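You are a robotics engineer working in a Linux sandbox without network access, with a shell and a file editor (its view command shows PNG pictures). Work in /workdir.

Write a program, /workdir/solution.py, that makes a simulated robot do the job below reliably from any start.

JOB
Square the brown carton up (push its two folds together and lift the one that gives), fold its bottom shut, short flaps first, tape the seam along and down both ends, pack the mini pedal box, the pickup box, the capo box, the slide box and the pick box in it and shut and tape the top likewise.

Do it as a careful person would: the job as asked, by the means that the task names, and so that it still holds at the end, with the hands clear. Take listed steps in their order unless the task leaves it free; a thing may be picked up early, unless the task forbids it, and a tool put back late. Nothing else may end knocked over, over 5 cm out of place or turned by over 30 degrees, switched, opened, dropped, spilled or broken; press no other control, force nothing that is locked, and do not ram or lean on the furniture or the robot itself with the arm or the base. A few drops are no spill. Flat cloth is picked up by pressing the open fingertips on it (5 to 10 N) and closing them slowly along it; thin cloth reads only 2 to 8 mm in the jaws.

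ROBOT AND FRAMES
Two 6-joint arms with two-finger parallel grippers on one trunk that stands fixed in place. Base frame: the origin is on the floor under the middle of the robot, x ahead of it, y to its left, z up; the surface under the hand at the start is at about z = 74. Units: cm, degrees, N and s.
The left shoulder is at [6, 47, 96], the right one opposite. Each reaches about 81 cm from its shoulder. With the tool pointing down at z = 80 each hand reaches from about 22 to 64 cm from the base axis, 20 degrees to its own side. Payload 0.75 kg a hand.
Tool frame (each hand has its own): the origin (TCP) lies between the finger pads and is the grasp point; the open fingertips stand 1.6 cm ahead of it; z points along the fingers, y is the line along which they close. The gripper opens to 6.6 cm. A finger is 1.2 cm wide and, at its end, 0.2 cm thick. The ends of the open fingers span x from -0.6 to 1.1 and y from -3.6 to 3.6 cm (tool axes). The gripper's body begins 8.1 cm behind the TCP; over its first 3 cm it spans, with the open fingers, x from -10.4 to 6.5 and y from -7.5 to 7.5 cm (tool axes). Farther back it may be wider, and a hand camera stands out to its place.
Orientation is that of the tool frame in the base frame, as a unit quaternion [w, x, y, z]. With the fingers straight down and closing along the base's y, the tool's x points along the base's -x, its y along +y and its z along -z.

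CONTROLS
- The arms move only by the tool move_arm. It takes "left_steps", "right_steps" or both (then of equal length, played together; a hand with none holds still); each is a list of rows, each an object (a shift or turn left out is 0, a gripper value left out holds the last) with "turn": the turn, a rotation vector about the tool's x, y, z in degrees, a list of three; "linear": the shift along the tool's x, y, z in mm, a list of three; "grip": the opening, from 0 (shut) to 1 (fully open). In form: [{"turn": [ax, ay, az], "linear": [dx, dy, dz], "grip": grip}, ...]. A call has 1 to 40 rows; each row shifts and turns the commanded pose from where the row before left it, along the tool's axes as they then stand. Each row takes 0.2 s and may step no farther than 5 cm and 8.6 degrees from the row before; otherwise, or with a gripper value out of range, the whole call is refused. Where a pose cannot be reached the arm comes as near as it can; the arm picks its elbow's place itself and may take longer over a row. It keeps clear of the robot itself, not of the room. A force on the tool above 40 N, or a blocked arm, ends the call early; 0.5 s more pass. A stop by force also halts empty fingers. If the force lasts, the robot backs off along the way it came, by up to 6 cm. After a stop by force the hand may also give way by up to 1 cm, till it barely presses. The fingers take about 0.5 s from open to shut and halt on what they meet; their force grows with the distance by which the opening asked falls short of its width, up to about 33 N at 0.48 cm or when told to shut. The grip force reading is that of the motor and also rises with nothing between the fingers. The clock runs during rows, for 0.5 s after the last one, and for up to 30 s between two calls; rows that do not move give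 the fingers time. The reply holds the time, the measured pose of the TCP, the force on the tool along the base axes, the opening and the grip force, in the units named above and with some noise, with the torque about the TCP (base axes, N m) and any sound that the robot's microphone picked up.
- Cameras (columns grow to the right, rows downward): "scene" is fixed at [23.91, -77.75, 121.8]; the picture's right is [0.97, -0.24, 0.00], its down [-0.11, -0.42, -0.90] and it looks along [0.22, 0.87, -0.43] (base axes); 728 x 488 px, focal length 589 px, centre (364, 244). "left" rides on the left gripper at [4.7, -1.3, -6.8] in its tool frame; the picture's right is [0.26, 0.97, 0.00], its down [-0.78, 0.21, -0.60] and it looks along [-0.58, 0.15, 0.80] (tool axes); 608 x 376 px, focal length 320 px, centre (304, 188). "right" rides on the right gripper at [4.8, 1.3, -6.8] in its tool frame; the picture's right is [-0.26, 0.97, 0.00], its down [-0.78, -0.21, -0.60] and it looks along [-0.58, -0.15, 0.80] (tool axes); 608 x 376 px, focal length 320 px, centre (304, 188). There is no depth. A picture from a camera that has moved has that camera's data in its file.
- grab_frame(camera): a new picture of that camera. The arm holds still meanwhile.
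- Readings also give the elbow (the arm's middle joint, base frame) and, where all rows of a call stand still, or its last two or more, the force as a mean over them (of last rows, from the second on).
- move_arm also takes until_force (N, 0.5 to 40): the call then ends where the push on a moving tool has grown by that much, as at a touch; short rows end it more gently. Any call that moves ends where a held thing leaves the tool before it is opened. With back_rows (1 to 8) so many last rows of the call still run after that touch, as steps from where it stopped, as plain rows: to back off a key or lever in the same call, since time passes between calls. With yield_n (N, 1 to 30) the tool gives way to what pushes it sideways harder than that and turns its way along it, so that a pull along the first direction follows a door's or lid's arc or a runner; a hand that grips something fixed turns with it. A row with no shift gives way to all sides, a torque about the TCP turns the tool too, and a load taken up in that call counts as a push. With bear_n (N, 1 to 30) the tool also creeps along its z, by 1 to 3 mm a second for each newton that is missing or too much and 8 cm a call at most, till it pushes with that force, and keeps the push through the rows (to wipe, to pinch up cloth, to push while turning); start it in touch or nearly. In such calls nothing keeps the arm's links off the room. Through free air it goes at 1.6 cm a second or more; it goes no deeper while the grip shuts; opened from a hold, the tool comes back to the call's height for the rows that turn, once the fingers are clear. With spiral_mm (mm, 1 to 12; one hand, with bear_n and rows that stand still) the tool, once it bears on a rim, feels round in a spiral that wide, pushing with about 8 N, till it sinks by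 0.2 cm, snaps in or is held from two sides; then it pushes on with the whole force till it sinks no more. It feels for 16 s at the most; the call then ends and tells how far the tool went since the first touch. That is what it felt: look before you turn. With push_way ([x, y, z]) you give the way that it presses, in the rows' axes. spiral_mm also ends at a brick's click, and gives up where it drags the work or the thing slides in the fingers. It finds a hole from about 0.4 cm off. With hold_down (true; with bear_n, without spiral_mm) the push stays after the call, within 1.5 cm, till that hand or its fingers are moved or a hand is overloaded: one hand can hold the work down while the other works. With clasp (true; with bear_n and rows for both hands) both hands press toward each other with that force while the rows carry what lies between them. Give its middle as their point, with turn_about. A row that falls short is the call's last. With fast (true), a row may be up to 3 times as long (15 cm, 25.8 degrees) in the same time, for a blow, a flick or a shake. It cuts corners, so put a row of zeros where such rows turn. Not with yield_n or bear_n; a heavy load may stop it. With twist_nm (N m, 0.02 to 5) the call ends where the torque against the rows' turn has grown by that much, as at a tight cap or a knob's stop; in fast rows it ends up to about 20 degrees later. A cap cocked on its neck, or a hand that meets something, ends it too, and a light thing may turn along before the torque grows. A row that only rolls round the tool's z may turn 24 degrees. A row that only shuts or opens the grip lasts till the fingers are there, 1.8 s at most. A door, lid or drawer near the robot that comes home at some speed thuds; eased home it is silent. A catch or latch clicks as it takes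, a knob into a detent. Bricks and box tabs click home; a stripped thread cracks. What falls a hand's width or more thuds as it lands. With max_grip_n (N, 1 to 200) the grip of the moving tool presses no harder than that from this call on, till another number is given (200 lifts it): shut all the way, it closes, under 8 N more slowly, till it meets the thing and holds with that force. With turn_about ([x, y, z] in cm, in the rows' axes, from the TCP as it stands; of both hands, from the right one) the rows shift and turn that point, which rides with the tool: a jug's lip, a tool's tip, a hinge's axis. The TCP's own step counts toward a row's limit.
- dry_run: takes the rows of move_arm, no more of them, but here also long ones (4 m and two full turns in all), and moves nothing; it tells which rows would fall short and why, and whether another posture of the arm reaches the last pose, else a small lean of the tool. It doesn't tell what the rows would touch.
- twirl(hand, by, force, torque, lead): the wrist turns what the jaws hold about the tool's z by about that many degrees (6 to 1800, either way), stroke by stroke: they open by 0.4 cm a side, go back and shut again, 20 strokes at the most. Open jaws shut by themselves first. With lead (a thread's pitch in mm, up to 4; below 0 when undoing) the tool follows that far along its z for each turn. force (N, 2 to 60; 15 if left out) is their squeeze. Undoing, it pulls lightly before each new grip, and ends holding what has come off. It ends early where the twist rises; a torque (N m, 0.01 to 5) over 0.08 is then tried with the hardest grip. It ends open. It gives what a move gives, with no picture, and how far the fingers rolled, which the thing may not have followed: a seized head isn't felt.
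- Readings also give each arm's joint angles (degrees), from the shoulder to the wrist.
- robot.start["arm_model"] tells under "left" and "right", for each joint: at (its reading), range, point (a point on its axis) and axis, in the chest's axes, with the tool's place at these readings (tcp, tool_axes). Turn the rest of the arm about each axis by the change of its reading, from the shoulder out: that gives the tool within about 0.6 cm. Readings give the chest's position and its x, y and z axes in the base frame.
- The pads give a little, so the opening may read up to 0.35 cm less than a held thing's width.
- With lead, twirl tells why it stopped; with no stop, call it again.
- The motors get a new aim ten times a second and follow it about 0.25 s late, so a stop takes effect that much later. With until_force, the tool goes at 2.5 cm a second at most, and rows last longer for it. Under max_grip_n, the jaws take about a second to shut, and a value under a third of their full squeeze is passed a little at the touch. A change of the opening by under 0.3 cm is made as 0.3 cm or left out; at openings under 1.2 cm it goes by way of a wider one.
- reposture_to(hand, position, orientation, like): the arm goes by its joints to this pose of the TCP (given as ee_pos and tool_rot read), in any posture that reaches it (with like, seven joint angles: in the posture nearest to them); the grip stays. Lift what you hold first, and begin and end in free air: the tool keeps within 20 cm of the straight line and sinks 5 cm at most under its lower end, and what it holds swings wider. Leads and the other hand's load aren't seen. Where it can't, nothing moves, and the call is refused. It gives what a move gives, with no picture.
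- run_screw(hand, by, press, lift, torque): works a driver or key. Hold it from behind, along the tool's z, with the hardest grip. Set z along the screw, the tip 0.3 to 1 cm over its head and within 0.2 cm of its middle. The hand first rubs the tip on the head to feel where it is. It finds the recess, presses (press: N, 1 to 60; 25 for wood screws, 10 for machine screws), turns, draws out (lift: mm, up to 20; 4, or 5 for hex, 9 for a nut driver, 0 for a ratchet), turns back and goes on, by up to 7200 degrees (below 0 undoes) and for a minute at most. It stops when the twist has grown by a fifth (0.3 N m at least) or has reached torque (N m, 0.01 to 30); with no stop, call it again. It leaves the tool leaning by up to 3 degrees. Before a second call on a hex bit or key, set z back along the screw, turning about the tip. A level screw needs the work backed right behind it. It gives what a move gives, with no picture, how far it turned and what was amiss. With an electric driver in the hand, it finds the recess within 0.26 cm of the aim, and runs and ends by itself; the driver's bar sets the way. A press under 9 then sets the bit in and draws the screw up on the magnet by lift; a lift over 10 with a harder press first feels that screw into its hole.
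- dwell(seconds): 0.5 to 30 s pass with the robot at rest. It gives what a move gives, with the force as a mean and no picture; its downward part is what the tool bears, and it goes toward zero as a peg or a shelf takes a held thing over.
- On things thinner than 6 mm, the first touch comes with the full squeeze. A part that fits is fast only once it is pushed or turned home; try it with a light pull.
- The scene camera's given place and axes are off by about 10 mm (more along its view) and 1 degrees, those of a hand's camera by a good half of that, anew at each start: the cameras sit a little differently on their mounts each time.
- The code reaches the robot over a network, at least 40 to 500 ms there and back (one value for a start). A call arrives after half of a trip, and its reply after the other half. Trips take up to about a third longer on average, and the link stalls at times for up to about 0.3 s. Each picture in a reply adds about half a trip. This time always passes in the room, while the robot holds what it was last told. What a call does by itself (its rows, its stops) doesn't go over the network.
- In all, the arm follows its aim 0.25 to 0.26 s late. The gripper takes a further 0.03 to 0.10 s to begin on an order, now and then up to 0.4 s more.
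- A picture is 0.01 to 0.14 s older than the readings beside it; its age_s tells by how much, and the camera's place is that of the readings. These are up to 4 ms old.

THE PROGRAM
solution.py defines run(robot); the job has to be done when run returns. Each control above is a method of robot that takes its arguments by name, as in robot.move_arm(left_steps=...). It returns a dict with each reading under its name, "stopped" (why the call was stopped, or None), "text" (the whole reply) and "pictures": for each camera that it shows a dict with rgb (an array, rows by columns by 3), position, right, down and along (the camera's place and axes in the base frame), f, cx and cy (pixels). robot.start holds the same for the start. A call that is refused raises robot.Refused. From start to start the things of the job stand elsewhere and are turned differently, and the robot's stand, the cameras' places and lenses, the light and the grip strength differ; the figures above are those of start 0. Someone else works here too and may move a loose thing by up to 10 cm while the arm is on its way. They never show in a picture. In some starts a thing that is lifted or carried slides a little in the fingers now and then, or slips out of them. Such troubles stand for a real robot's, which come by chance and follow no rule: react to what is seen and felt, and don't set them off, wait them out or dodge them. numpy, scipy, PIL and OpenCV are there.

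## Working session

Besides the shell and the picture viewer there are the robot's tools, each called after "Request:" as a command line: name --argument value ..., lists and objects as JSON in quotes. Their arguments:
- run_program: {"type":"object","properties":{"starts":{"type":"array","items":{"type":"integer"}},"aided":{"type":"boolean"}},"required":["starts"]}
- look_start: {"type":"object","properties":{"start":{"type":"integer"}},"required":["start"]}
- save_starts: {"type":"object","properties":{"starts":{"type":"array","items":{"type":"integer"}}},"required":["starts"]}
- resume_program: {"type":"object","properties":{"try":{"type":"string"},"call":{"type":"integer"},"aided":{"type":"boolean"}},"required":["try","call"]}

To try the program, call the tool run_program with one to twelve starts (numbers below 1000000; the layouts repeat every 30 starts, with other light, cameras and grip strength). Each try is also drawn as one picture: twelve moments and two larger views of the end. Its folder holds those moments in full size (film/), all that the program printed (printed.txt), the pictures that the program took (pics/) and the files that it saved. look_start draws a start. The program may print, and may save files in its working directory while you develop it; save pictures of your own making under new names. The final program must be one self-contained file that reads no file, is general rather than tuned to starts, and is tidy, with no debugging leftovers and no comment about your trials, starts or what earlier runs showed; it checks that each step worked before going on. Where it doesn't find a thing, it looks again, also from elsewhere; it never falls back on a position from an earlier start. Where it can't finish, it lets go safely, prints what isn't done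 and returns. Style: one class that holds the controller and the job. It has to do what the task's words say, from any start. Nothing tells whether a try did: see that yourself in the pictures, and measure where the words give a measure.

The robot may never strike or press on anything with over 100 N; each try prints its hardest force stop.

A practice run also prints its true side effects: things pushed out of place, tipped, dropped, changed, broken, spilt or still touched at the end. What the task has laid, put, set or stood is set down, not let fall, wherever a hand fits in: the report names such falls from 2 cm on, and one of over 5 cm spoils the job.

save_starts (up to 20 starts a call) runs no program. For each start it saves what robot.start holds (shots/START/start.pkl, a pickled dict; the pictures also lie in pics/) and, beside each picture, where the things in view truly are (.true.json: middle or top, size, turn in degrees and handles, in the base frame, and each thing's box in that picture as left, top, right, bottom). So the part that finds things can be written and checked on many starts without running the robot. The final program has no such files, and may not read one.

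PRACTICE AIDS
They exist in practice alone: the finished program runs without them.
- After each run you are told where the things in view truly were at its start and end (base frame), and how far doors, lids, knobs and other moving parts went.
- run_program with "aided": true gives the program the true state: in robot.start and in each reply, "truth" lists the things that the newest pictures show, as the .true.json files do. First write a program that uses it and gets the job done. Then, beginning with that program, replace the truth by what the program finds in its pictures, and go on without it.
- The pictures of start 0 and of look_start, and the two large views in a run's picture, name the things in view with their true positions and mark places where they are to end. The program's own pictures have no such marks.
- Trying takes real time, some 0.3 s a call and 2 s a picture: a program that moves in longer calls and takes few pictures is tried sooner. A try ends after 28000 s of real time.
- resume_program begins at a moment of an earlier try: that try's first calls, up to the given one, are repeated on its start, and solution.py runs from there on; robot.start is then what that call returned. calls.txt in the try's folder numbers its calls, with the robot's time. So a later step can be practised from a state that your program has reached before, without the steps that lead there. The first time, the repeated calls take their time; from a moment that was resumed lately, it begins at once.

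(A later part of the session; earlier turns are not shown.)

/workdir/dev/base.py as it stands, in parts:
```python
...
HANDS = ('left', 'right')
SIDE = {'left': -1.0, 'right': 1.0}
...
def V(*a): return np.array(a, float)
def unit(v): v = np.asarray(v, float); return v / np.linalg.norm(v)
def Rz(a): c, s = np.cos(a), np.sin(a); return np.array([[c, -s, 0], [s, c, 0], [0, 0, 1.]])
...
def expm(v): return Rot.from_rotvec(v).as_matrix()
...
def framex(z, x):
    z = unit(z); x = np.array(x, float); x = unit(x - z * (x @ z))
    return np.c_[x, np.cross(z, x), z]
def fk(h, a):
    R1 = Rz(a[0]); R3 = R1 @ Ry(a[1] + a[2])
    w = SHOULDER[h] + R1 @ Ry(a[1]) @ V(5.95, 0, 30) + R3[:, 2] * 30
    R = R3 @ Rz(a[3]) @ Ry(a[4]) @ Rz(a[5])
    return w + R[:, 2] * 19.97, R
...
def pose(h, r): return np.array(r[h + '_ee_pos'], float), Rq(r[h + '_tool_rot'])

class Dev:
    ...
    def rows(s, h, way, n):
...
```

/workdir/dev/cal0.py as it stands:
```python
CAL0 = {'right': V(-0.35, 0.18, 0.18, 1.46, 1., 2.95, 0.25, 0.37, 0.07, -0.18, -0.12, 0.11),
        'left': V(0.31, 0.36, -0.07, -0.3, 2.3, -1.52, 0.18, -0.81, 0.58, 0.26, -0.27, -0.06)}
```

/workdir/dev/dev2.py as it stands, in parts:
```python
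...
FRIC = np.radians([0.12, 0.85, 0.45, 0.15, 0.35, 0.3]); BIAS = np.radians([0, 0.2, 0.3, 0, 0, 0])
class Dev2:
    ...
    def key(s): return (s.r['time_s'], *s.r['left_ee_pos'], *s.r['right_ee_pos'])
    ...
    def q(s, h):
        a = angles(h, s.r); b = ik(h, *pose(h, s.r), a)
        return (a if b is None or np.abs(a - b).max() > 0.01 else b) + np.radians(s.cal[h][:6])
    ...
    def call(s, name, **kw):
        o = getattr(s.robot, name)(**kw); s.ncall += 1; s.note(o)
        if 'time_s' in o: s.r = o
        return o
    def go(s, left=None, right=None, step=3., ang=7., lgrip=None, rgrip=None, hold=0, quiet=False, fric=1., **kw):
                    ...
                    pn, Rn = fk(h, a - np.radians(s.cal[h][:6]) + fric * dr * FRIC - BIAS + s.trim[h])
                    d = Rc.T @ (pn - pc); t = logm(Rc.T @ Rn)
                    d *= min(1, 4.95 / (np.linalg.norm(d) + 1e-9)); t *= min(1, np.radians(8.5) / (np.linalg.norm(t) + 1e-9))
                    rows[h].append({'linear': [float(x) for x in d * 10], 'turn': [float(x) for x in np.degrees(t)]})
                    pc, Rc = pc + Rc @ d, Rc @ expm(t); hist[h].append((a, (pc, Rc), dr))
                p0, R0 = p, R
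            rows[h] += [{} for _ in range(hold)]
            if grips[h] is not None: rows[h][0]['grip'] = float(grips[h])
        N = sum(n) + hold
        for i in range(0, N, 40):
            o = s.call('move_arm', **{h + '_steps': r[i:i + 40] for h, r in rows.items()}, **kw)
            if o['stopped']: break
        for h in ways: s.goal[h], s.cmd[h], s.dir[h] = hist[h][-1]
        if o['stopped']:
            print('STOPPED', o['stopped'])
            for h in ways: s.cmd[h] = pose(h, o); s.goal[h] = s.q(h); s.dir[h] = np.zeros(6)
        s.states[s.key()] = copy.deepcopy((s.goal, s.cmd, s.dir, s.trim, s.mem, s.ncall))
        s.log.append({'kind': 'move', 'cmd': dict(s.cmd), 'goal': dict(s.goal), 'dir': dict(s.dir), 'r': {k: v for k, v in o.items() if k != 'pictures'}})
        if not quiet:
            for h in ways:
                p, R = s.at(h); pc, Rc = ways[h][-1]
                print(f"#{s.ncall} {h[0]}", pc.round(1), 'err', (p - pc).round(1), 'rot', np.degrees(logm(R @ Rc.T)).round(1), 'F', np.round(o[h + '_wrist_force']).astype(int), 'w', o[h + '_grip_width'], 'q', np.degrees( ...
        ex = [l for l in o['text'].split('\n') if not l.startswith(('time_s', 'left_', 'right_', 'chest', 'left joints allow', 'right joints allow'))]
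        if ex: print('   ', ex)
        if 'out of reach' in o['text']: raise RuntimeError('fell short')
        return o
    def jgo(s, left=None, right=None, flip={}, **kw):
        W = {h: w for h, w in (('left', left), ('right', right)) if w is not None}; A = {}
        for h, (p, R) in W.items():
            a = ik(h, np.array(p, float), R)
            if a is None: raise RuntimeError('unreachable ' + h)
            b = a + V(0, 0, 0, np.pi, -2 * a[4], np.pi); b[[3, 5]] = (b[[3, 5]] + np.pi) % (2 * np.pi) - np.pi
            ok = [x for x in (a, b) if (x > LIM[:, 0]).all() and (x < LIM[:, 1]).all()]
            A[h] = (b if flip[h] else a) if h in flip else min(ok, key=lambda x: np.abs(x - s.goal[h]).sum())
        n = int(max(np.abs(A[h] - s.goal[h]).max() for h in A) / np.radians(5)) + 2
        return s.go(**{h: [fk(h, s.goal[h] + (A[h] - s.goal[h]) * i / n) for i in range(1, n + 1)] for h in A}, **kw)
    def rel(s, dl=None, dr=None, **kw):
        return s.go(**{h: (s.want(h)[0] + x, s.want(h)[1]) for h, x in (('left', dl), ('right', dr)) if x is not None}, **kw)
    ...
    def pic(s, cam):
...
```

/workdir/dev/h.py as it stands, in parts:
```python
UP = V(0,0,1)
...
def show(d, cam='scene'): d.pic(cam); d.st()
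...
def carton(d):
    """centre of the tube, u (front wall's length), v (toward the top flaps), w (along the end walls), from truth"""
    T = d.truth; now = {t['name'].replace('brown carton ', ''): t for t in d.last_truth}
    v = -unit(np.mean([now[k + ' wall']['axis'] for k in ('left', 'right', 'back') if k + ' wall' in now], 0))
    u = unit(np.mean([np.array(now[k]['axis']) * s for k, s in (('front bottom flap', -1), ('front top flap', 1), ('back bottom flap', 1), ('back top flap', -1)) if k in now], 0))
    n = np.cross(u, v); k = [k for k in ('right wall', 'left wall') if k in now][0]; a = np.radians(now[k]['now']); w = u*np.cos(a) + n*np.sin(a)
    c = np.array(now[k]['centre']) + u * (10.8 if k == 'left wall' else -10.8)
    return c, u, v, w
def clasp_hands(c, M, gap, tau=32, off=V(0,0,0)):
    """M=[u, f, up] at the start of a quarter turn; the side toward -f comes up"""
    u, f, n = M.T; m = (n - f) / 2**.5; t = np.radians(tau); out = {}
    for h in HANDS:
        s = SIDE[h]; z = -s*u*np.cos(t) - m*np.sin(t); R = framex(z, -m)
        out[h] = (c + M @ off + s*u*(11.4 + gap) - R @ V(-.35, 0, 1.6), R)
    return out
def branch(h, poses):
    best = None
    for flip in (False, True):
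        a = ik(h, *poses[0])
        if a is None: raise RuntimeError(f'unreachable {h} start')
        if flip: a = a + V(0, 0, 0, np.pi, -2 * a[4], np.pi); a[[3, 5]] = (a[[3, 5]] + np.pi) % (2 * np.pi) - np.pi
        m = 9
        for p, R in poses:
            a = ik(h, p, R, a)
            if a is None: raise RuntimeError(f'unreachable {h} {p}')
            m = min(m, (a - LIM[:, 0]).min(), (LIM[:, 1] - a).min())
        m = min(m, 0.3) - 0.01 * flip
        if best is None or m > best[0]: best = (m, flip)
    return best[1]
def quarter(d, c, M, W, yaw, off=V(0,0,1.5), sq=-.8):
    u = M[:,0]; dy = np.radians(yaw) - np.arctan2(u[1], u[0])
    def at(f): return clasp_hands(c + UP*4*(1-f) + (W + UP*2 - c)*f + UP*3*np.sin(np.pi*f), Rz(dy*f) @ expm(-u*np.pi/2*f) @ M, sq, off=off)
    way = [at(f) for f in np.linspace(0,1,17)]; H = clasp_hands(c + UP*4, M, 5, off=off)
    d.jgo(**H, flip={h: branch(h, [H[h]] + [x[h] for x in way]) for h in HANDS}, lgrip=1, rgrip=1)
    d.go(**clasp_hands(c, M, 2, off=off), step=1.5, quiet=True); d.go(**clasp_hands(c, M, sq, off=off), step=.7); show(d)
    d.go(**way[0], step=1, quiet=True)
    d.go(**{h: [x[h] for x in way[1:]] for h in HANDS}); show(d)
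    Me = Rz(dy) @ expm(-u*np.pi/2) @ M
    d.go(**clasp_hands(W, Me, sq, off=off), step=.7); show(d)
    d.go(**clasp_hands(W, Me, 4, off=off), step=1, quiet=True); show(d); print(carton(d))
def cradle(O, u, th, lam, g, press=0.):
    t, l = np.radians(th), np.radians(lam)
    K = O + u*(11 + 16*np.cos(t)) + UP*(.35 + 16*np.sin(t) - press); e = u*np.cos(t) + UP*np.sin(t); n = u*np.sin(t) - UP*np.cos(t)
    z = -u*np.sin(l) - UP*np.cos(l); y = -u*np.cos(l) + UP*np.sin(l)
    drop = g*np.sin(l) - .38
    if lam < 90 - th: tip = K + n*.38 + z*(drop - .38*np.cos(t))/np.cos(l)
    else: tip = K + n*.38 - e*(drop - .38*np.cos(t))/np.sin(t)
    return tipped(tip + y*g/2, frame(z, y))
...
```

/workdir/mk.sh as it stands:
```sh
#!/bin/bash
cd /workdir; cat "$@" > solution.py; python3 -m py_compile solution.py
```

Request:
resume_program --try "021_start0" --call 34 --aided true

```text
start 0: the program ran to its end; ended at 75 s after 22 calls; force stops 0; side effects: none; picture: runs/022_start0/film.png
truly, at the start (base frame, cm): brown carton middle [43.8, -6.6, 74.2], turned -98.0 degrees; mini pedal box middle [48.1, 26.8, 76.6], turned -7.0 degrees; brown carton inside top [39.4, -6.0, 82.3], turned -98.0 degrees; pickup box middle [62.0, 25.0, 76.0], turned -7.0 degrees; capo box middle [44.0, 18.0, 75.6], turned -9.0 degrees; slide box middle [54.7, 16.7, 76.0], turned -9.0 degrees; pick box middle [64.4, 15.5, 75.4], turned -6.0 degrees; brown carton front bottom flap middle [34.8, -5.3, 74.2], turned to 0.0 degrees (shut 90.0, open 0.0); brown carton left bottom flap middle [35.6, -2.4, 74.8], turned to 0.0 degrees (shut 90.0, open 0.0); brown carton back bottom flap middle [32.5, -21.2, 75.1], turned to 0.0 degrees (shut 90.0, open 0.0); brown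 carton left wall middle [44.2, -3.7, 74.8], turned to 2.0 degrees (shut 90.0, open 0.0); brown carton back wall middle [41.5, -22.5, 75.1], turned to 178.0 degrees (shut 90.0, open 0.0); brown carton right bottom flap middle [32.4, -24.2, 74.5], turned to -0.0 degrees (shut 90.0, open 0.0); brown carton right wall middle [41.1, -25.5, 74.5], turned to 2.0 degrees (shut 90.0, open 0.0); brown carton left top flap middle [52.9, -4.9, 74.8], turned to 0.0 degrees (shut 90.0, open 0.0); brown carton front top flap middle [52.9, -8.0, 74.2], turned to 0.0 degrees (shut 90.0, open 0.0)
truly, at the end (base frame, cm): brown carton middle [44.2, -2.4, 74.2], turned -99.0 degrees; red tape gun middle [43.3, -41.7, 76.9], turned -13.0 degrees; brown carton right top flap middle [50.7, -17.3, 81.9], turned to 0.0 degrees (shut 90.0, open 0.0); brown carton right wall middle [42.1, -16.0, 81.9], turned to 70.9 degrees (shut 90.0, open 0.0); brown carton left top flap middle [54.1, 4.8, 82.0], turned to 0.0 degrees (shut 90.0, open 0.0); brown carton back top flap middle [52.4, -8.9, 89.7], turned to 0.0 degrees (shut 90.0, open 0.0); brown carton right bottom flap middle [33.4, -14.6, 81.9], turned to -0.0 degrees (shut 90.0, open 0.0); brown carton left wall middle [45.5, 6.1, 82.0], turned to 70.9 degrees (shut 90.0, open 0.0); brown carton back wall middle [43.4, -7.5, 89.7], turned to 109.1 degrees (shut 90.0, open 0.0); carton leaflet middle [71.6, -13.4, 87.3], turned -90.0 degrees; brown carton left bottom flap middle [36.9, 7.4, 82.0], turned to 0.4 degrees (shut 90.0, open 0.0); brown carton back bottom flap middle [34.4, -6.1, 89.7], turned to 0.0 degrees (shut 90.0, open 0.0); brown carton front top flap middle [53.2, -3.8, 74.2], turned to 0.2 degrees (shut 90.0, open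 0.0); brown carton front bottom flap middle [35.2, -1.0, 74.2], turned to 0.1 degrees (shut 90.0, open 0.0)
truly, parts that move: brown carton front bottom flap turns from 90 (shut) to 0 (open) degrees: 0 at the start, 0 to 0.1 on the way, 0.1 at the end; brown carton left bottom flap turns from 90 (shut) to 0 (open) degrees: 0 at the start, 0 to 0.4 on the way, 0.4 at the end; brown carton back bottom flap turns from 90 (shut) to 0 (open) degrees: 0 at the start, 0 to 0 on the way, 0 at the end; brown carton left wall turns from 90 (shut) to 0 (open) degrees: 2 at the start, 2 to 131.7 on the way, 70.9 at the end; brown carton back wall turns from 90 (shut) to 0 (open) degrees: 178 at the start, 48.3 to 178 on the way, 109.1 at the end; brown carton right bottom flap turns from 90 (shut) to 0 (open) degrees: -0 at the start, -0 to -0 on the way, -0 at the end; brown carton right wall turns from 90 (shut) to 0 (open) degrees: 2 at the start, 2 to 131.7 on the way, 70.9 at the end; brown carton left top flap turns from 90 (shut) to 0 (open) degrees: 0 at the start, 0 to 0 on the way, 0 at the end
resumed from /workdir/runs/021_start0/states.pkl 34
#36 l [45.7  9.8 75.8] err [0.1 0.  0.1] rot [-0.   0.3 -0.3] F [-9  7  7] w 4.59 q [-31  47  85 -53  42 106]
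#36 r [ 41.6 -25.8  80.1] err [0.1 0.  0.4] rot [-0.   0.1  0.2] F [-7 -3  4] w 5.5 q [ 18  24 118  52  36 -23]
(0, 22.1, [44.3, -2.0, 74.2], -97.0)
#38 r [ 42.3 -19.9  87.3] err [-0.  -0.1 -0.2] rot [-0.1  0.8  0.3] F [-1 -2 -9] w 5.52 q [ 22  19 112  56  42 -16]
(1, 51.1, [44.3, -2.2, 74.3], -97.0)
#40 r [ 42.9 -14.9  89.4] err [ 0.2 -0.2  0.3] rot [-0.2  0.1  0.2] F [-9 -9  4] w 5.66 q [ 28  20 105  53  41  -6]
(1, 76.9, [44.5, -2.4, 74.3], -97.0)
STOPPED stopped in row 3 (right hand): the held thing left the tool; the commanded pose is now the measured one
    ['stopped in row 3 (right hand): the held thing left the tool; the commanded pose is now the measured one']
(0, 70.8, [44.8, -0.5, 74.2], -98.0)
(3, 58.5, [45.1, 1.6, 74.7], -98.0)
#47 r [43.9 -7.  88.7] err [ 0.2 -0.   1.6] rot [ 1.2 -0.5 -0.5] F [-9 -9  6] w 5.71 q [39 28 86 31 44 24]
(0, 95.3, [45.1, 1.5, 74.2], -98.0)
#49 r [44.5 -2.5 85.5] err [0.1 0.5 1.8] rot [ 1.3 -0.6 -0.1] F [-7 -6  3] w 5.52 q [45 40 69 18 51 39]
(0, 131.7, [44.5, -1.4, 74.2], -98.0)
#51 r [ 42.9 -15.1  89.9] err [-0.1 -0.1  0.2] rot [-0.1  0.7  0.4] F [12  7 -6] w 5.46 q [ 28  19 106  52  42  -5]
(0, 78.4, [44.2, -2.4, 74.2], -99.0)
(0, 70.9, [44.2, -2.4, 74.2], -99.0)
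#56 l [45.9 12.  87.8] err [12.7 16.1 -2.1] rot [30.6  1.4 41.7] F [ 1 -2  4] w 6.59 q [-20  28 104  15   1  59]
#56 r [ 40.6 -23.5  87.8] err [ 9.1 -9.2  0.2] rot [  6.6  38.1 -56.8] F [ 2 -1  5] w 6.57 q [ 18  11 125   8   1 -29]
    ["right hand out of reach, approached as far as the arm can: row 13 (row 13: the arm can't take that pose from this posture; short by 0.2 cm and 6.0 degrees)"]
olution.py", line 298, in quarter
    d.jgo(**H, flip={h: branch(h, [H[h]] + [x[h] for x in way]) for h in HANDS}, lgrip=1, rgrip=1)
    ~~~~~^^^^^^^^^^^^^^^^^^^^^^^^^^^^^^^^^^^^^^^^^^^^^^^^^^^^^^^^^^^^^^^^^^^^^^^^^^^^^^^^^^^^^^^^^
  File "solution.py", line 212, in jgo
    return s.go(**{h: [fk(h, s.goal[h] + (A[h] - s.goal[h]) * i / n) for i in range(1, n + 1)] for h in A}, **kw)
           ~~~~^^^^^^^^^^^^^^^^^^^^^^^^^^^^^^^^^^^^^^^^^^^^^^^^^^^^^^^^^^^^^^^^^^^^^^^^^^^^^^^^^^^^^^^^^^^^^^^^^^
  File "solution.py", line 201, in go
    if 'out of reach' in o['text']: raise RuntimeError('fell short')
                                    ^^^^^^^^^^^^^^^^^^^^^^^^^^^^^^^^
RuntimeError: fell short
```

```bash
cd /workdir; python3 - <<'EOF'
s=open('dev/dev2.py').read()
a=s.index("        N = sum(n) + hold\n"); b=s.index("        s.states[s.key()]")
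s=s[:a]+'''        N = sum(n) + hold
        for i in range(0, N, 40):
            o = s.call('move_arm', **{h + '_steps': r[i:i + 40] for h, r in rows.items()}, **kw)
            if o['stopped']: break
        for h in ways: s.goal[h], s.cmd[h], s.dir[h] = hist[h][-1]
        if o['stopped']:
            import re
            k = i + int(re.search(r'row (\\d+)', o['stopped']).group(1)); print('STOPPED', o['stopped'][:70])
            for h in HANDS: s.cmd[h] = pose(h, o)
            for h in ways: s.goal[h], _, s.dir[h] = hist[h][min(k, len(hist[h])) - 1]
            if 'left the tool' in o['stopped'] and k < len(hist[h]):
                return s.go(**{h: [fk(h, x[0]) for x in hist[h][k:]] for h in ways}, step=step, ang=ang, quiet=quiet, **kw)
            if 'left the tool' not in o['stopped']:
                for h in ways: s.goal[h] = s.q(h); s.dir[h] = np.zeros(6)
'''+s[b:]
s=s.replace("        n = int(max(np.abs(A[h] - s.goal[h]).max() for h in A)","        for h in A:\n            if A[h][4] * s.goal[h][4] < 0: s.repost(h, A[h])\n        n = int(max(np.abs(A[h] - s.goal[h]).max() for h in A)")
s=s.replace("    def rel(s,",'''    def repost(s, h, a):
        dr = np.clip((a - s.goal[h]) / np.radians(.15), -1, 1); b = a - np.radians(s.cal[h][:6]) + dr * FRIC - BIAS; p, R = fk(h, b); x, y, z, w = Rot.from_matrix(R).as_quat()
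        like = np.insert(np.degrees(b) * V(SIDE[h], 1, 1, SIDE[h], 1, SIDE[h]), 2, 0)
        o = s.call('reposture_to', hand=h, position=p.tolist(), orientation=[float(w), float(x), float(y), float(z)], like=like.tolist())
        s.goal[h], s.cmd[h], s.dir[h] = a, (p, R), dr; print('   repost', h, np.degrees(s.q(h) - a).round(1), o['stopped'])
    def rel(s,''')
s=s.replace("'left joints allow', 'right joints allow'","'left joints allow', 'right joints allow', 'stops so far', 'stopped in'")
open('dev/dev2.py','w').write(s)
s=open('dev/h.py').read()
s=s.replace("H = clasp_hands(c + UP*4, M, 5, off=off)","H = clasp_hands(c + UP*12, M, 7, off=off)")
open('dev/h.py','w').write(s)
EOF
cat > dev/e15.py <<'EOF'
def exp(d):
    d.pic('scene')
    c, u, v, w = carton(d); u = unit(V(u[0],u[1],0)); M = np.c_[u, np.cross(UP, u), UP]
    quarter(d, c + (w@u)*1.5*u, M, V(39,-10,74+13.1), -60)
EOF
./mk.sh dev/base.py dev/cal0.py dev/dev2.py dev/h.py dev/e15.py; tail -3 runs/022_start0/calls.txt
```

```text
54 70.9 s move_arm
55 71.1 s grab_frame
56 74.7 s move_arm
```

Request:
resume_program --try "022_start0" --call 54 --aided true

```text
start 0: the program ran to its end; ended at 85 s after 8 calls; force stops 0; side effects: order carton right is still touched; order carton left is still touched; picture: runs/023_start0/film.png
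truly, at the start (base frame, cm): brown carton middle [43.8, -6.6, 74.2], turned -98.0 degrees; mini pedal box middle [48.1, 26.8, 76.6], turned -7.0 degrees; brown carton inside top [39.4, -6.0, 82.3], turned -98.0 degrees; pickup box middle [62.0, 25.0, 76.0], turned -7.0 degrees; capo box middle [44.0, 18.0, 75.6], turned -9.0 degrees; slide box middle [54.7, 16.7, 76.0], turned -9.0 degrees; pick box middle [64.4, 15.5, 75.4], turned -6.0 degrees; brown carton front bottom flap middle [34.8, -5.3, 74.2], turned to 0.0 degrees (shut 90.0, open 0.0); brown carton left bottom flap middle [35.6, -2.4, 74.8], turned to 0.0 degrees (shut 90.0, open 0.0); brown carton back bottom flap middle [32.5, -21.2, 75.1], turned to 0.0 degrees (shut 90.0, open 0.0); brown carton left wall middle [44.2, -3.7, 74.8], turned to 2.0 degrees (shut 90.0, open 0.0); brown carton back wall middle [41.5, -22.5, 75.1], turned to 178.0 degrees (shut 90.0, open 0.0); brown carton right bottom flap middle [32.4, -24.2, 74.5], turned to -0.0 degrees (shut 90.0, open 0.0); brown carton right wall middle [41.1, -25.5, 74.5], turned to 2.0 degrees (shut 90.0, open 0.0); brown carton left top flap middle [52.9, -4.9, 74.8], turned to 0.0 degrees (shut 90.0, open 0.0); brown carton front top flap middle [52.9, -8.0, 74.2], turned to 0.0 degrees (shut 90.0, open 0.0)
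truly, at the end (base frame, cm): brown carton middle [45.4, -4.8, 76.3], turned -92.0 degrees; brown carton right wall middle [44.9, -16.7, 86.6], turned to 71.2 degrees (shut 90.0, open 0.0); brown carton left wall middle [45.8, 5.2, 82.3], turned to 71.2 degrees (shut 90.0, open 0.0); brown carton right bottom flap middle [36.1, -16.3, 86.6], turned to 0.4 degrees (shut 90.0, open 0.0); brown carton left bottom flap middle [37.0, 5.5, 82.3], turned to 0.4 degrees (shut 90.0, open 0.0); brown carton left top flap middle [54.5, 4.9, 82.3], turned to 0.0 degrees (shut 90.0, open 0.0); brown carton right top flap middle [53.6, -17.1, 86.6], turned to 0.0 degrees (shut 90.0, open 0.0); brown carton back wall middle [45.3, -6.7, 92.6], turned to 108.8 degrees (shut 90.0, open 0.0); brown carton back bottom flap middle [36.2, -6.3, 92.6], turned to 0.0 degrees (shut 90.0, open 0.0); brown carton back top flap middle [54.4, -7.1, 92.6], turned to 0.0 degrees (shut 90.0, open 0.0); brown carton front bottom flap middle [36.2, -4.4, 76.4], turned to 0.1 degrees (shut 90.0, open 0.0); brown carton front top flap middle [54.5, -5.1, 76.4], turned to 0.2 degrees (shut 90.0, open 0.0); blue order tray middle [54.7, 21.6, 74.6], turned -98.0 degrees; red tape gun middle [43.3, -41.7, 76.9], turned -13.0 degrees; carton leaflet middle [71.6, -13.4, 87.3], turned -90.0 degrees
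truly, parts that move: brown carton front bottom flap turns from 90 (shut) to 0 (open) degrees: 0 at the start, 0 to 0.1 on the way, 0.1 at the end; brown carton left bottom flap turns from 90 (shut) to 0 (open) degrees: 0 at the start, 0 to 0.4 on the way, 0.4 at the end; brown carton back bottom flap turns from 90 (shut) to 0 (open) degrees: 0 at the start, 0 to 0 on the way, 0 at the end; brown carton left wall turns from 90 (shut) to 0 (open) degrees: 2 at the start, 2 to 131.7 on the way, 71.2 at the end; brown carton back wall turns from 90 (shut) to 0 (open) degrees: 178 at the start, 48.3 to 178 on the way, 108.8 at the end; brown carton right bottom flap turns from 90 (shut) to 0 (open) degrees: -0 at the start, -0 to 0.4 on the way, 0.4 at the end; brown carton right wall turns from 90 (shut) to 0 (open) degrees: 2 at the start, 2 to 131.7 on the way, 71.2 at the end; brown carton left top flap turns from 90 (shut) to 0 (open) degrees: 0 at the start, 0 to 0 on the way, 0 at the end
resumed from /workdir/runs/022_start0/states.pkl 54
   repost left [-0.   1.1  0.2  0.1  0.1 -0.1] None
   repost right [ 0.1  0.5  0.1  0.1  0.2 -0.3] None
#58 l [46.2 14.  95.8] err [-0.4  0.  -1.2] rot [ 0.9  1.4 -0.5] F [ 3 -3 -5] w 6.59 q [-24  20 111  85 -49  -5]
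#58 r [ 40.3 -25.5  95.8] err [-0.2 -0.  -0.5] rot [-0.6  0.4  0.6] F [ 6  3 -5] w 6.57 q [ 14   0 140 -70 -45 -12]
#60 l [45.1  6.3 83.8] err [ 0.   0.4 -1. ] rot [0.8 0.6 0.4] F [-6  8  4] w 6.59 q [-34  40 105  61 -46  18]
#60 r [ 41.4 -17.8  83.8] err [-0.  -0.3 -0.8] rot [-0.5  0.8 -0.3] F [-6 -6  6] w 6.57 q [ 28  29 133 -37 -53 -41]
   carton None yaw None tilt None walls [71.6, 108.4, 71.6] bot [0.4, 0.4, None, 0.0] top [0.0, 0.0, 0.2, 0.0]
Traceback (most recent call last):
  File "solution.py", line 247, in run
    try: exp(d)
         ~~~^^^
  File "solution.py", line 332, in exp
    quarter(d, c + (w@u)*1.5*u, M, V(39,-10,74+13.1), -60)
    ~~~~~~~^^^^^^^^^^^^^^^^^^^^^^^^^^^^^^^^^^^^^^^^^^^^^^^
  File "solution.py", line 314, in quarter
    d.go(**{h: [x[h] for x in way[1:]] for h in HANDS}); show(d)
    ~~~~^^^^^^^^^^^^^^^^^^^^^^^^^^^^^^^^^^^^^^^^^^^^^^^
  File "solution.py", line 175, in go
    raise RuntimeError(f'unreachable {h} {p} {None if a is None else np.degrees(a)}')
RuntimeError: unreachable right [ 46.55 -19.65  90.06] [  15.87   55.66   53.34 -125.84 -109.91  101.22]
```

```bash
cd /workdir; python3 - <<'EOF'
s=open('dev/dev2.py').read()
s=s.replace("s.goal[h], s.cmd[h], s.dir[h] = a, (p, R), dr; print('   repost', h, np.degrees(s.q(h) - a).round(1), o['stopped'])","s.goal[h], s.cmd[h], s.dir[h] = a, pose(h, o), dr; print('   repost', h, np.degrees(s.q(h) - a).round(1), o['stopped'], [l for l in o['text'].split('\\n') if not l.startswith(('time', 'left_', 'right_', 'chest', 'left joints', 'right joints'))])")
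open('dev/dev2.py','w').write(s)
s=open('dev/h.py').read()
a=s.index("def clasp_hands"); b=s.index("def branch")
s=s[:a]+'''def clasp_hands(c, M, gap, tau=(32, 32), th=90, off=1.5, psi=45):
    """M=[u, f, up] at the start of a quarter turn; the side toward -f comes up"""
    u, f, n = M.T; a = np.radians(th); w = u*np.cos(a) + n*np.sin(a); e = u*np.sin(a) - n*np.cos(a); out = {}
    m = w*np.cos(np.radians(psi)) - f*np.sin(np.radians(psi))
    for h, t in zip(HANDS, np.radians(tau)):
        s = SIDE[h]; z = -s*e*np.cos(t) - m*np.sin(t); R = framex(z, -m)
        out[h] = (c + w*off + s*u*11 + s*e*(.38 + gap) - R @ V(.25 - .6*np.tanh(t*8), 0, 1.6), R)
    return out
'''+s[b:]
a=s.index("def quarter"); b=s.index("def cradle")
s=s[:a]+'''def quarter(d, c, M, th, W, yaw, sq=-1.):
    u = M[:,0]; dy = np.radians(yaw) - np.arctan2(u[1], u[0]); t0 = V(32 - (90-th)*.7, 32 + (90-th)*.7)
    def at(f): return clasp_hands(c + UP*4*(1-f) + (W + UP*2 - c)*f + UP*3*np.sin(np.pi*f), Rz(dy*f) @ expm(-u*np.pi/2*f) @ M, sq, t0*(1-f), th + (90-th)*min(1, 2*f))
    way = [at(f) for f in np.linspace(0,1,17)]; H = clasp_hands(c + UP*12, M, 7, t0, th)
    d.jgo(**H, flip={h: branch(h, [H[h]] + [x[h] for x in way]) for h in HANDS}, lgrip=1, rgrip=1)
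    d.go(**clasp_hands(c, M, 2, t0, th), step=1.5, quiet=True); d.go(**clasp_hands(c, M, sq, t0, th), step=.7); show(d)
    d.go(**way[0], step=1, quiet=True)
    d.go(**{h: [x[h] for x in way[1:]] for h in HANDS}); show(d)
    Me = Rz(dy) @ expm(-u*np.pi/2) @ M
    d.go(**clasp_hands(W, Me, sq, (0,0)), step=.7); show(d)
    d.go(**clasp_hands(W, Me, 4, (0,0)), step=1, quiet=True); show(d); print(carton(d))
'''+s[b:]
open('dev/h.py','w').write(s)
EOF
cat > dev/e15.py <<'EOF'
def exp(d):
    d.pic('scene')
    c, u, v, w = carton(d); u = unit(V(u[0],u[1],0)); M = np.c_[u, np.cross(UP, u), UP]
    quarter(d, c, M, d.truth['right wall']['now'], V(38,-12,74+13.1), -80)
EOF
./mk.sh dev/base.py dev/cal0.py dev/dev2.py dev/h.py dev/e15.py
```

```text
(no output)
```

Request:
resume_program --try "022_start0" --call 54 --aided true

```text
start 0: the program ran to its end; ended at 94 s after 14 calls; force stops 0; side effects: none; picture: runs/024_start0/film.png
truly, at the start (base frame, cm): brown carton middle [43.8, -6.6, 74.2], turned -98.0 degrees; mini pedal box middle [48.1, 26.8, 76.6], turned -7.0 degrees; brown carton inside top [39.4, -6.0, 82.3], turned -98.0 degrees; pickup box middle [62.0, 25.0, 76.0], turned -7.0 degrees; capo box middle [44.0, 18.0, 75.6], turned -9.0 degrees; slide box middle [54.7, 16.7, 76.0], turned -9.0 degrees; pick box middle [64.4, 15.5, 75.4], turned -6.0 degrees; brown carton front bottom flap middle [34.8, -5.3, 74.2], turned to 0.0 degrees (shut 90.0, open 0.0); brown carton left bottom flap middle [35.6, -2.4, 74.8], turned to 0.0 degrees (shut 90.0, open 0.0); brown carton back bottom flap middle [32.5, -21.2, 75.1], turned to 0.0 degrees (shut 90.0, open 0.0); brown carton left wall middle [44.2, -3.7, 74.8],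 turned to 2.0 degrees (shut 90.0, open 0.0); brown carton back wall middle [41.5, -22.5, 75.1], turned to 178.0 degrees (shut 90.0, open 0.0); brown carton right bottom flap middle [32.4, -24.2, 74.5], turned to -0.0 degrees (shut 90.0, open 0.0); brown carton right wall middle [41.1, -25.5, 74.5], turned to 2.0 degrees (shut 90.0, open 0.0); brown carton left top flap middle [52.9, -4.9, 74.8], turned to 0.0 degrees (shut 90.0, open 0.0); brown carton front top flap middle [52.9, -8.0, 74.2], turned to 0.0 degrees (shut 90.0, open 0.0)
truly, at the end (base frame, cm): brown carton middle [44.3, 1.7, 74.2], turned -92.0 degrees; mini pedal box middle [48.2, 27.5, 76.6], turned -7.0 degrees; pickup box middle [62.1, 25.8, 76.0], turned -7.0 degrees; capo box middle [44.1, 18.7, 75.6], turned -9.0 degrees; slide box middle [54.8, 17.4, 76.0], turned -9.0 degrees; pick box middle [64.6, 16.2, 75.4], turned -6.0 degrees; brown carton left bottom flap middle [35.7, 6.9, 79.6], turned to 0.4 degrees (shut 90.0, open 0.0); brown carton left wall middle [44.4, 6.7, 79.7], turned to 39.9 degrees (shut 90.0, open 0.0); brown carton front bottom flap middle [35.2, 1.9, 74.2], turned to 0.1 degrees (shut 90.0, open 0.0); brown carton right wall middle [43.8, -15.6, 79.4], turned to 39.9 degrees (shut 90.0, open 0.0); brown carton back bottom flap middle [34.8, -10.3, 84.8], turned to 0.1 degrees (shut 90.0, open 0.0); brown carton back wall middle [44.0, -10.6, 84.8], turned to 140.1 degrees (shut 90.0, open 0.0); red tape gun middle [43.3, -41.7, 76.9], turned -13.0 degrees; brown carton right bottom flap middle [35.1, -15.3, 79.3], turned to -0.0 degrees (shut 90.0, open 0.0); brown carton right top flap middle [52.6, -15.8, 79.4], turned to 0.0 degrees (shut 90.0, open 0.0);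 brown carton left top flap middle [53.2, 6.4, 79.6], turned to 1.9 degrees (shut 90.0, open 0.0)
truly, parts that move: brown carton front bottom flap turns from 90 (shut) to 0 (open) degrees: 0 at the start, 0 to 0.1 on the way, 0.1 at the end; brown carton left bottom flap turns from 90 (shut) to 0 (open) degrees: 0 at the start, 0 to 0.4 on the way, 0.4 at the end; brown carton back bottom flap turns from 90 (shut) to 0 (open) degrees: 0 at the start, 0 to 0.1 on the way, 0.1 at the end; brown carton left wall turns from 90 (shut) to 0 (open) degrees: 2 at the start, 2 to 70.9 on the way, 39.9 at the end; brown carton back wall turns from 90 (shut) to 0 (open) degrees: 178 at the start, 109.1 to 178 on the way, 140.1 at the end; brown carton right bottom flap turns from 90 (shut) to 0 (open) degrees: -0 at the start, -0 to -0 on the way, -0 at the end; brown carton right wall turns from 90 (shut) to 0 (open) degrees: 2 at the start, 2 to 70.9 on the way, 39.9 at the end; brown carton left top flap turns from 90 (shut) to 0 (open) degrees: 0 at the start, 0 to 2.3 on the way, 1.9 at the end
resumed from /workdir/runs/022_start0/states.pkl 54
   repost left [-0.3  0.3  1.   0.1  0.3 -0.1] None []
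   repost right [ 0.1  0.7  0.1  0.4 -0.  -0.2] None []
#58 l [46.4 13.5 98.4] err [-0.3  0.1 -0.1] rot [ 0.1  0.7 -0.4] F [ 0 -1 -5] w 6.59 q [-24  18  99 111 -54 -26]
#58 r [ 40.1 -25.   93. ] err [-0.2 -0.  -0.6] rot [-0.6  0.5  0.5] F [-1  1  4] w 6.57 q [ 19   8 147 -41 -56 -31]
#60 l [45.3  6.  83.8] err [0.7 0.1 0.8] rot [-0.3 -1.1 -0. ] F [-7  8  4] w 6.59 q [-33  38  96  89 -43  -2]
#60 r [ 41.2 -17.5  83.7] err [-0.1 -0.3 -1. ] rot [-1.   1.1  0. ] F [ -3  -4 -10] w 6.57 q [ 33  34 136 -21 -66 -43]
   carton [44.9, -2.6, 75.0] yaw -95.0 tilt 4 walls [62.7, 117.3, 62.7] bot [0.4, -0.0, 0.1, 0.0] top [0.0, 0.0, 0.2, 0.0]
#63 l [37.6  0.1 89.3] err [ 0.4 -0.   1. ] rot [-0.2 -1.  -0.1] F [ 3 -2  5] w 6.59 q [-44  39 109  41 -67 -63]
#63 r [ 41.7 -23.5  89.3] err [ 0.  -0.  -0.4] rot [-0.3  0.4  0.4] F [2 0 3] w 6.57 q [  6  41 108 -96 -93  73]
   carton [44.2, 0.1, 74.2] yaw -91.0 tilt 0 walls [48.2, 131.8, 48.2] bot [0.4, -0.0, 0.1, 0.1] top [0.0, 0.0, 0.2, 0.0]
#65 l [37.6  0.1 87.3] err [ 0.4 -0.2  1.1] rot [-0.4 -1.4 -0. ] F [-5  7  8] w 6.59 q [-44  42 108  40 -69 -61]
#65 r [ 41.7 -23.5  87.3] err [ 0.1 -0.2 -0.3] rot [0.1 0.1 0.2] F [-9 -4  8] w 6.52 q [  6  44 107 -96 -93  70]
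   carton [44.3, 1.6, 74.2] yaw -91.0 tilt 0 walls [39.2, 140.8, 39.2] bot [0.4, -0.0, 0.1, 0.1] top [2.3, 0.0, 0.2, 0.0]
   carton [44.3, 1.7, 74.2] yaw -92.0 tilt 0 walls [39.9, 140.1, 39.9] bot [0.4, -0.0, 0.1, 0.1] top [1.9, 0.0, 0.2, 0.0]
(array([44.12, -4.8 , 79.4 ]), array([-0.03, -1.  ,  0.  ]), array([ 1.  , -0.03, -0.  ]), array([-0.02, -0.77,  0.64]))
```

```bash
cd /workdir; ls; wc -l dev/*.py
```

```text
__pycache__
dev
last.sh
mk.sh
pics
runs
shots
solution.py
start0
tmp
   77 dev/ba.py
  115 dev/base.py
    2 dev/cal0.py
  133 dev/dev2.py
   21 dev/e1.py
   19 dev/e10.py
   16 dev/e11.py
   21 dev/e12.py
   24 dev/e13.py
   15 dev/e14.py
    4 dev/e15.py
   11 dev/e2.py
   19 dev/e3.py
   12 dev/e4.py
   10 dev/e5.py
   11 dev/e6.py
   11 dev/e7.py
   17 dev/e8.py
   20 dev/e9.py
   79 dev/h.py
   20 dev/kin.py
  657 total
```

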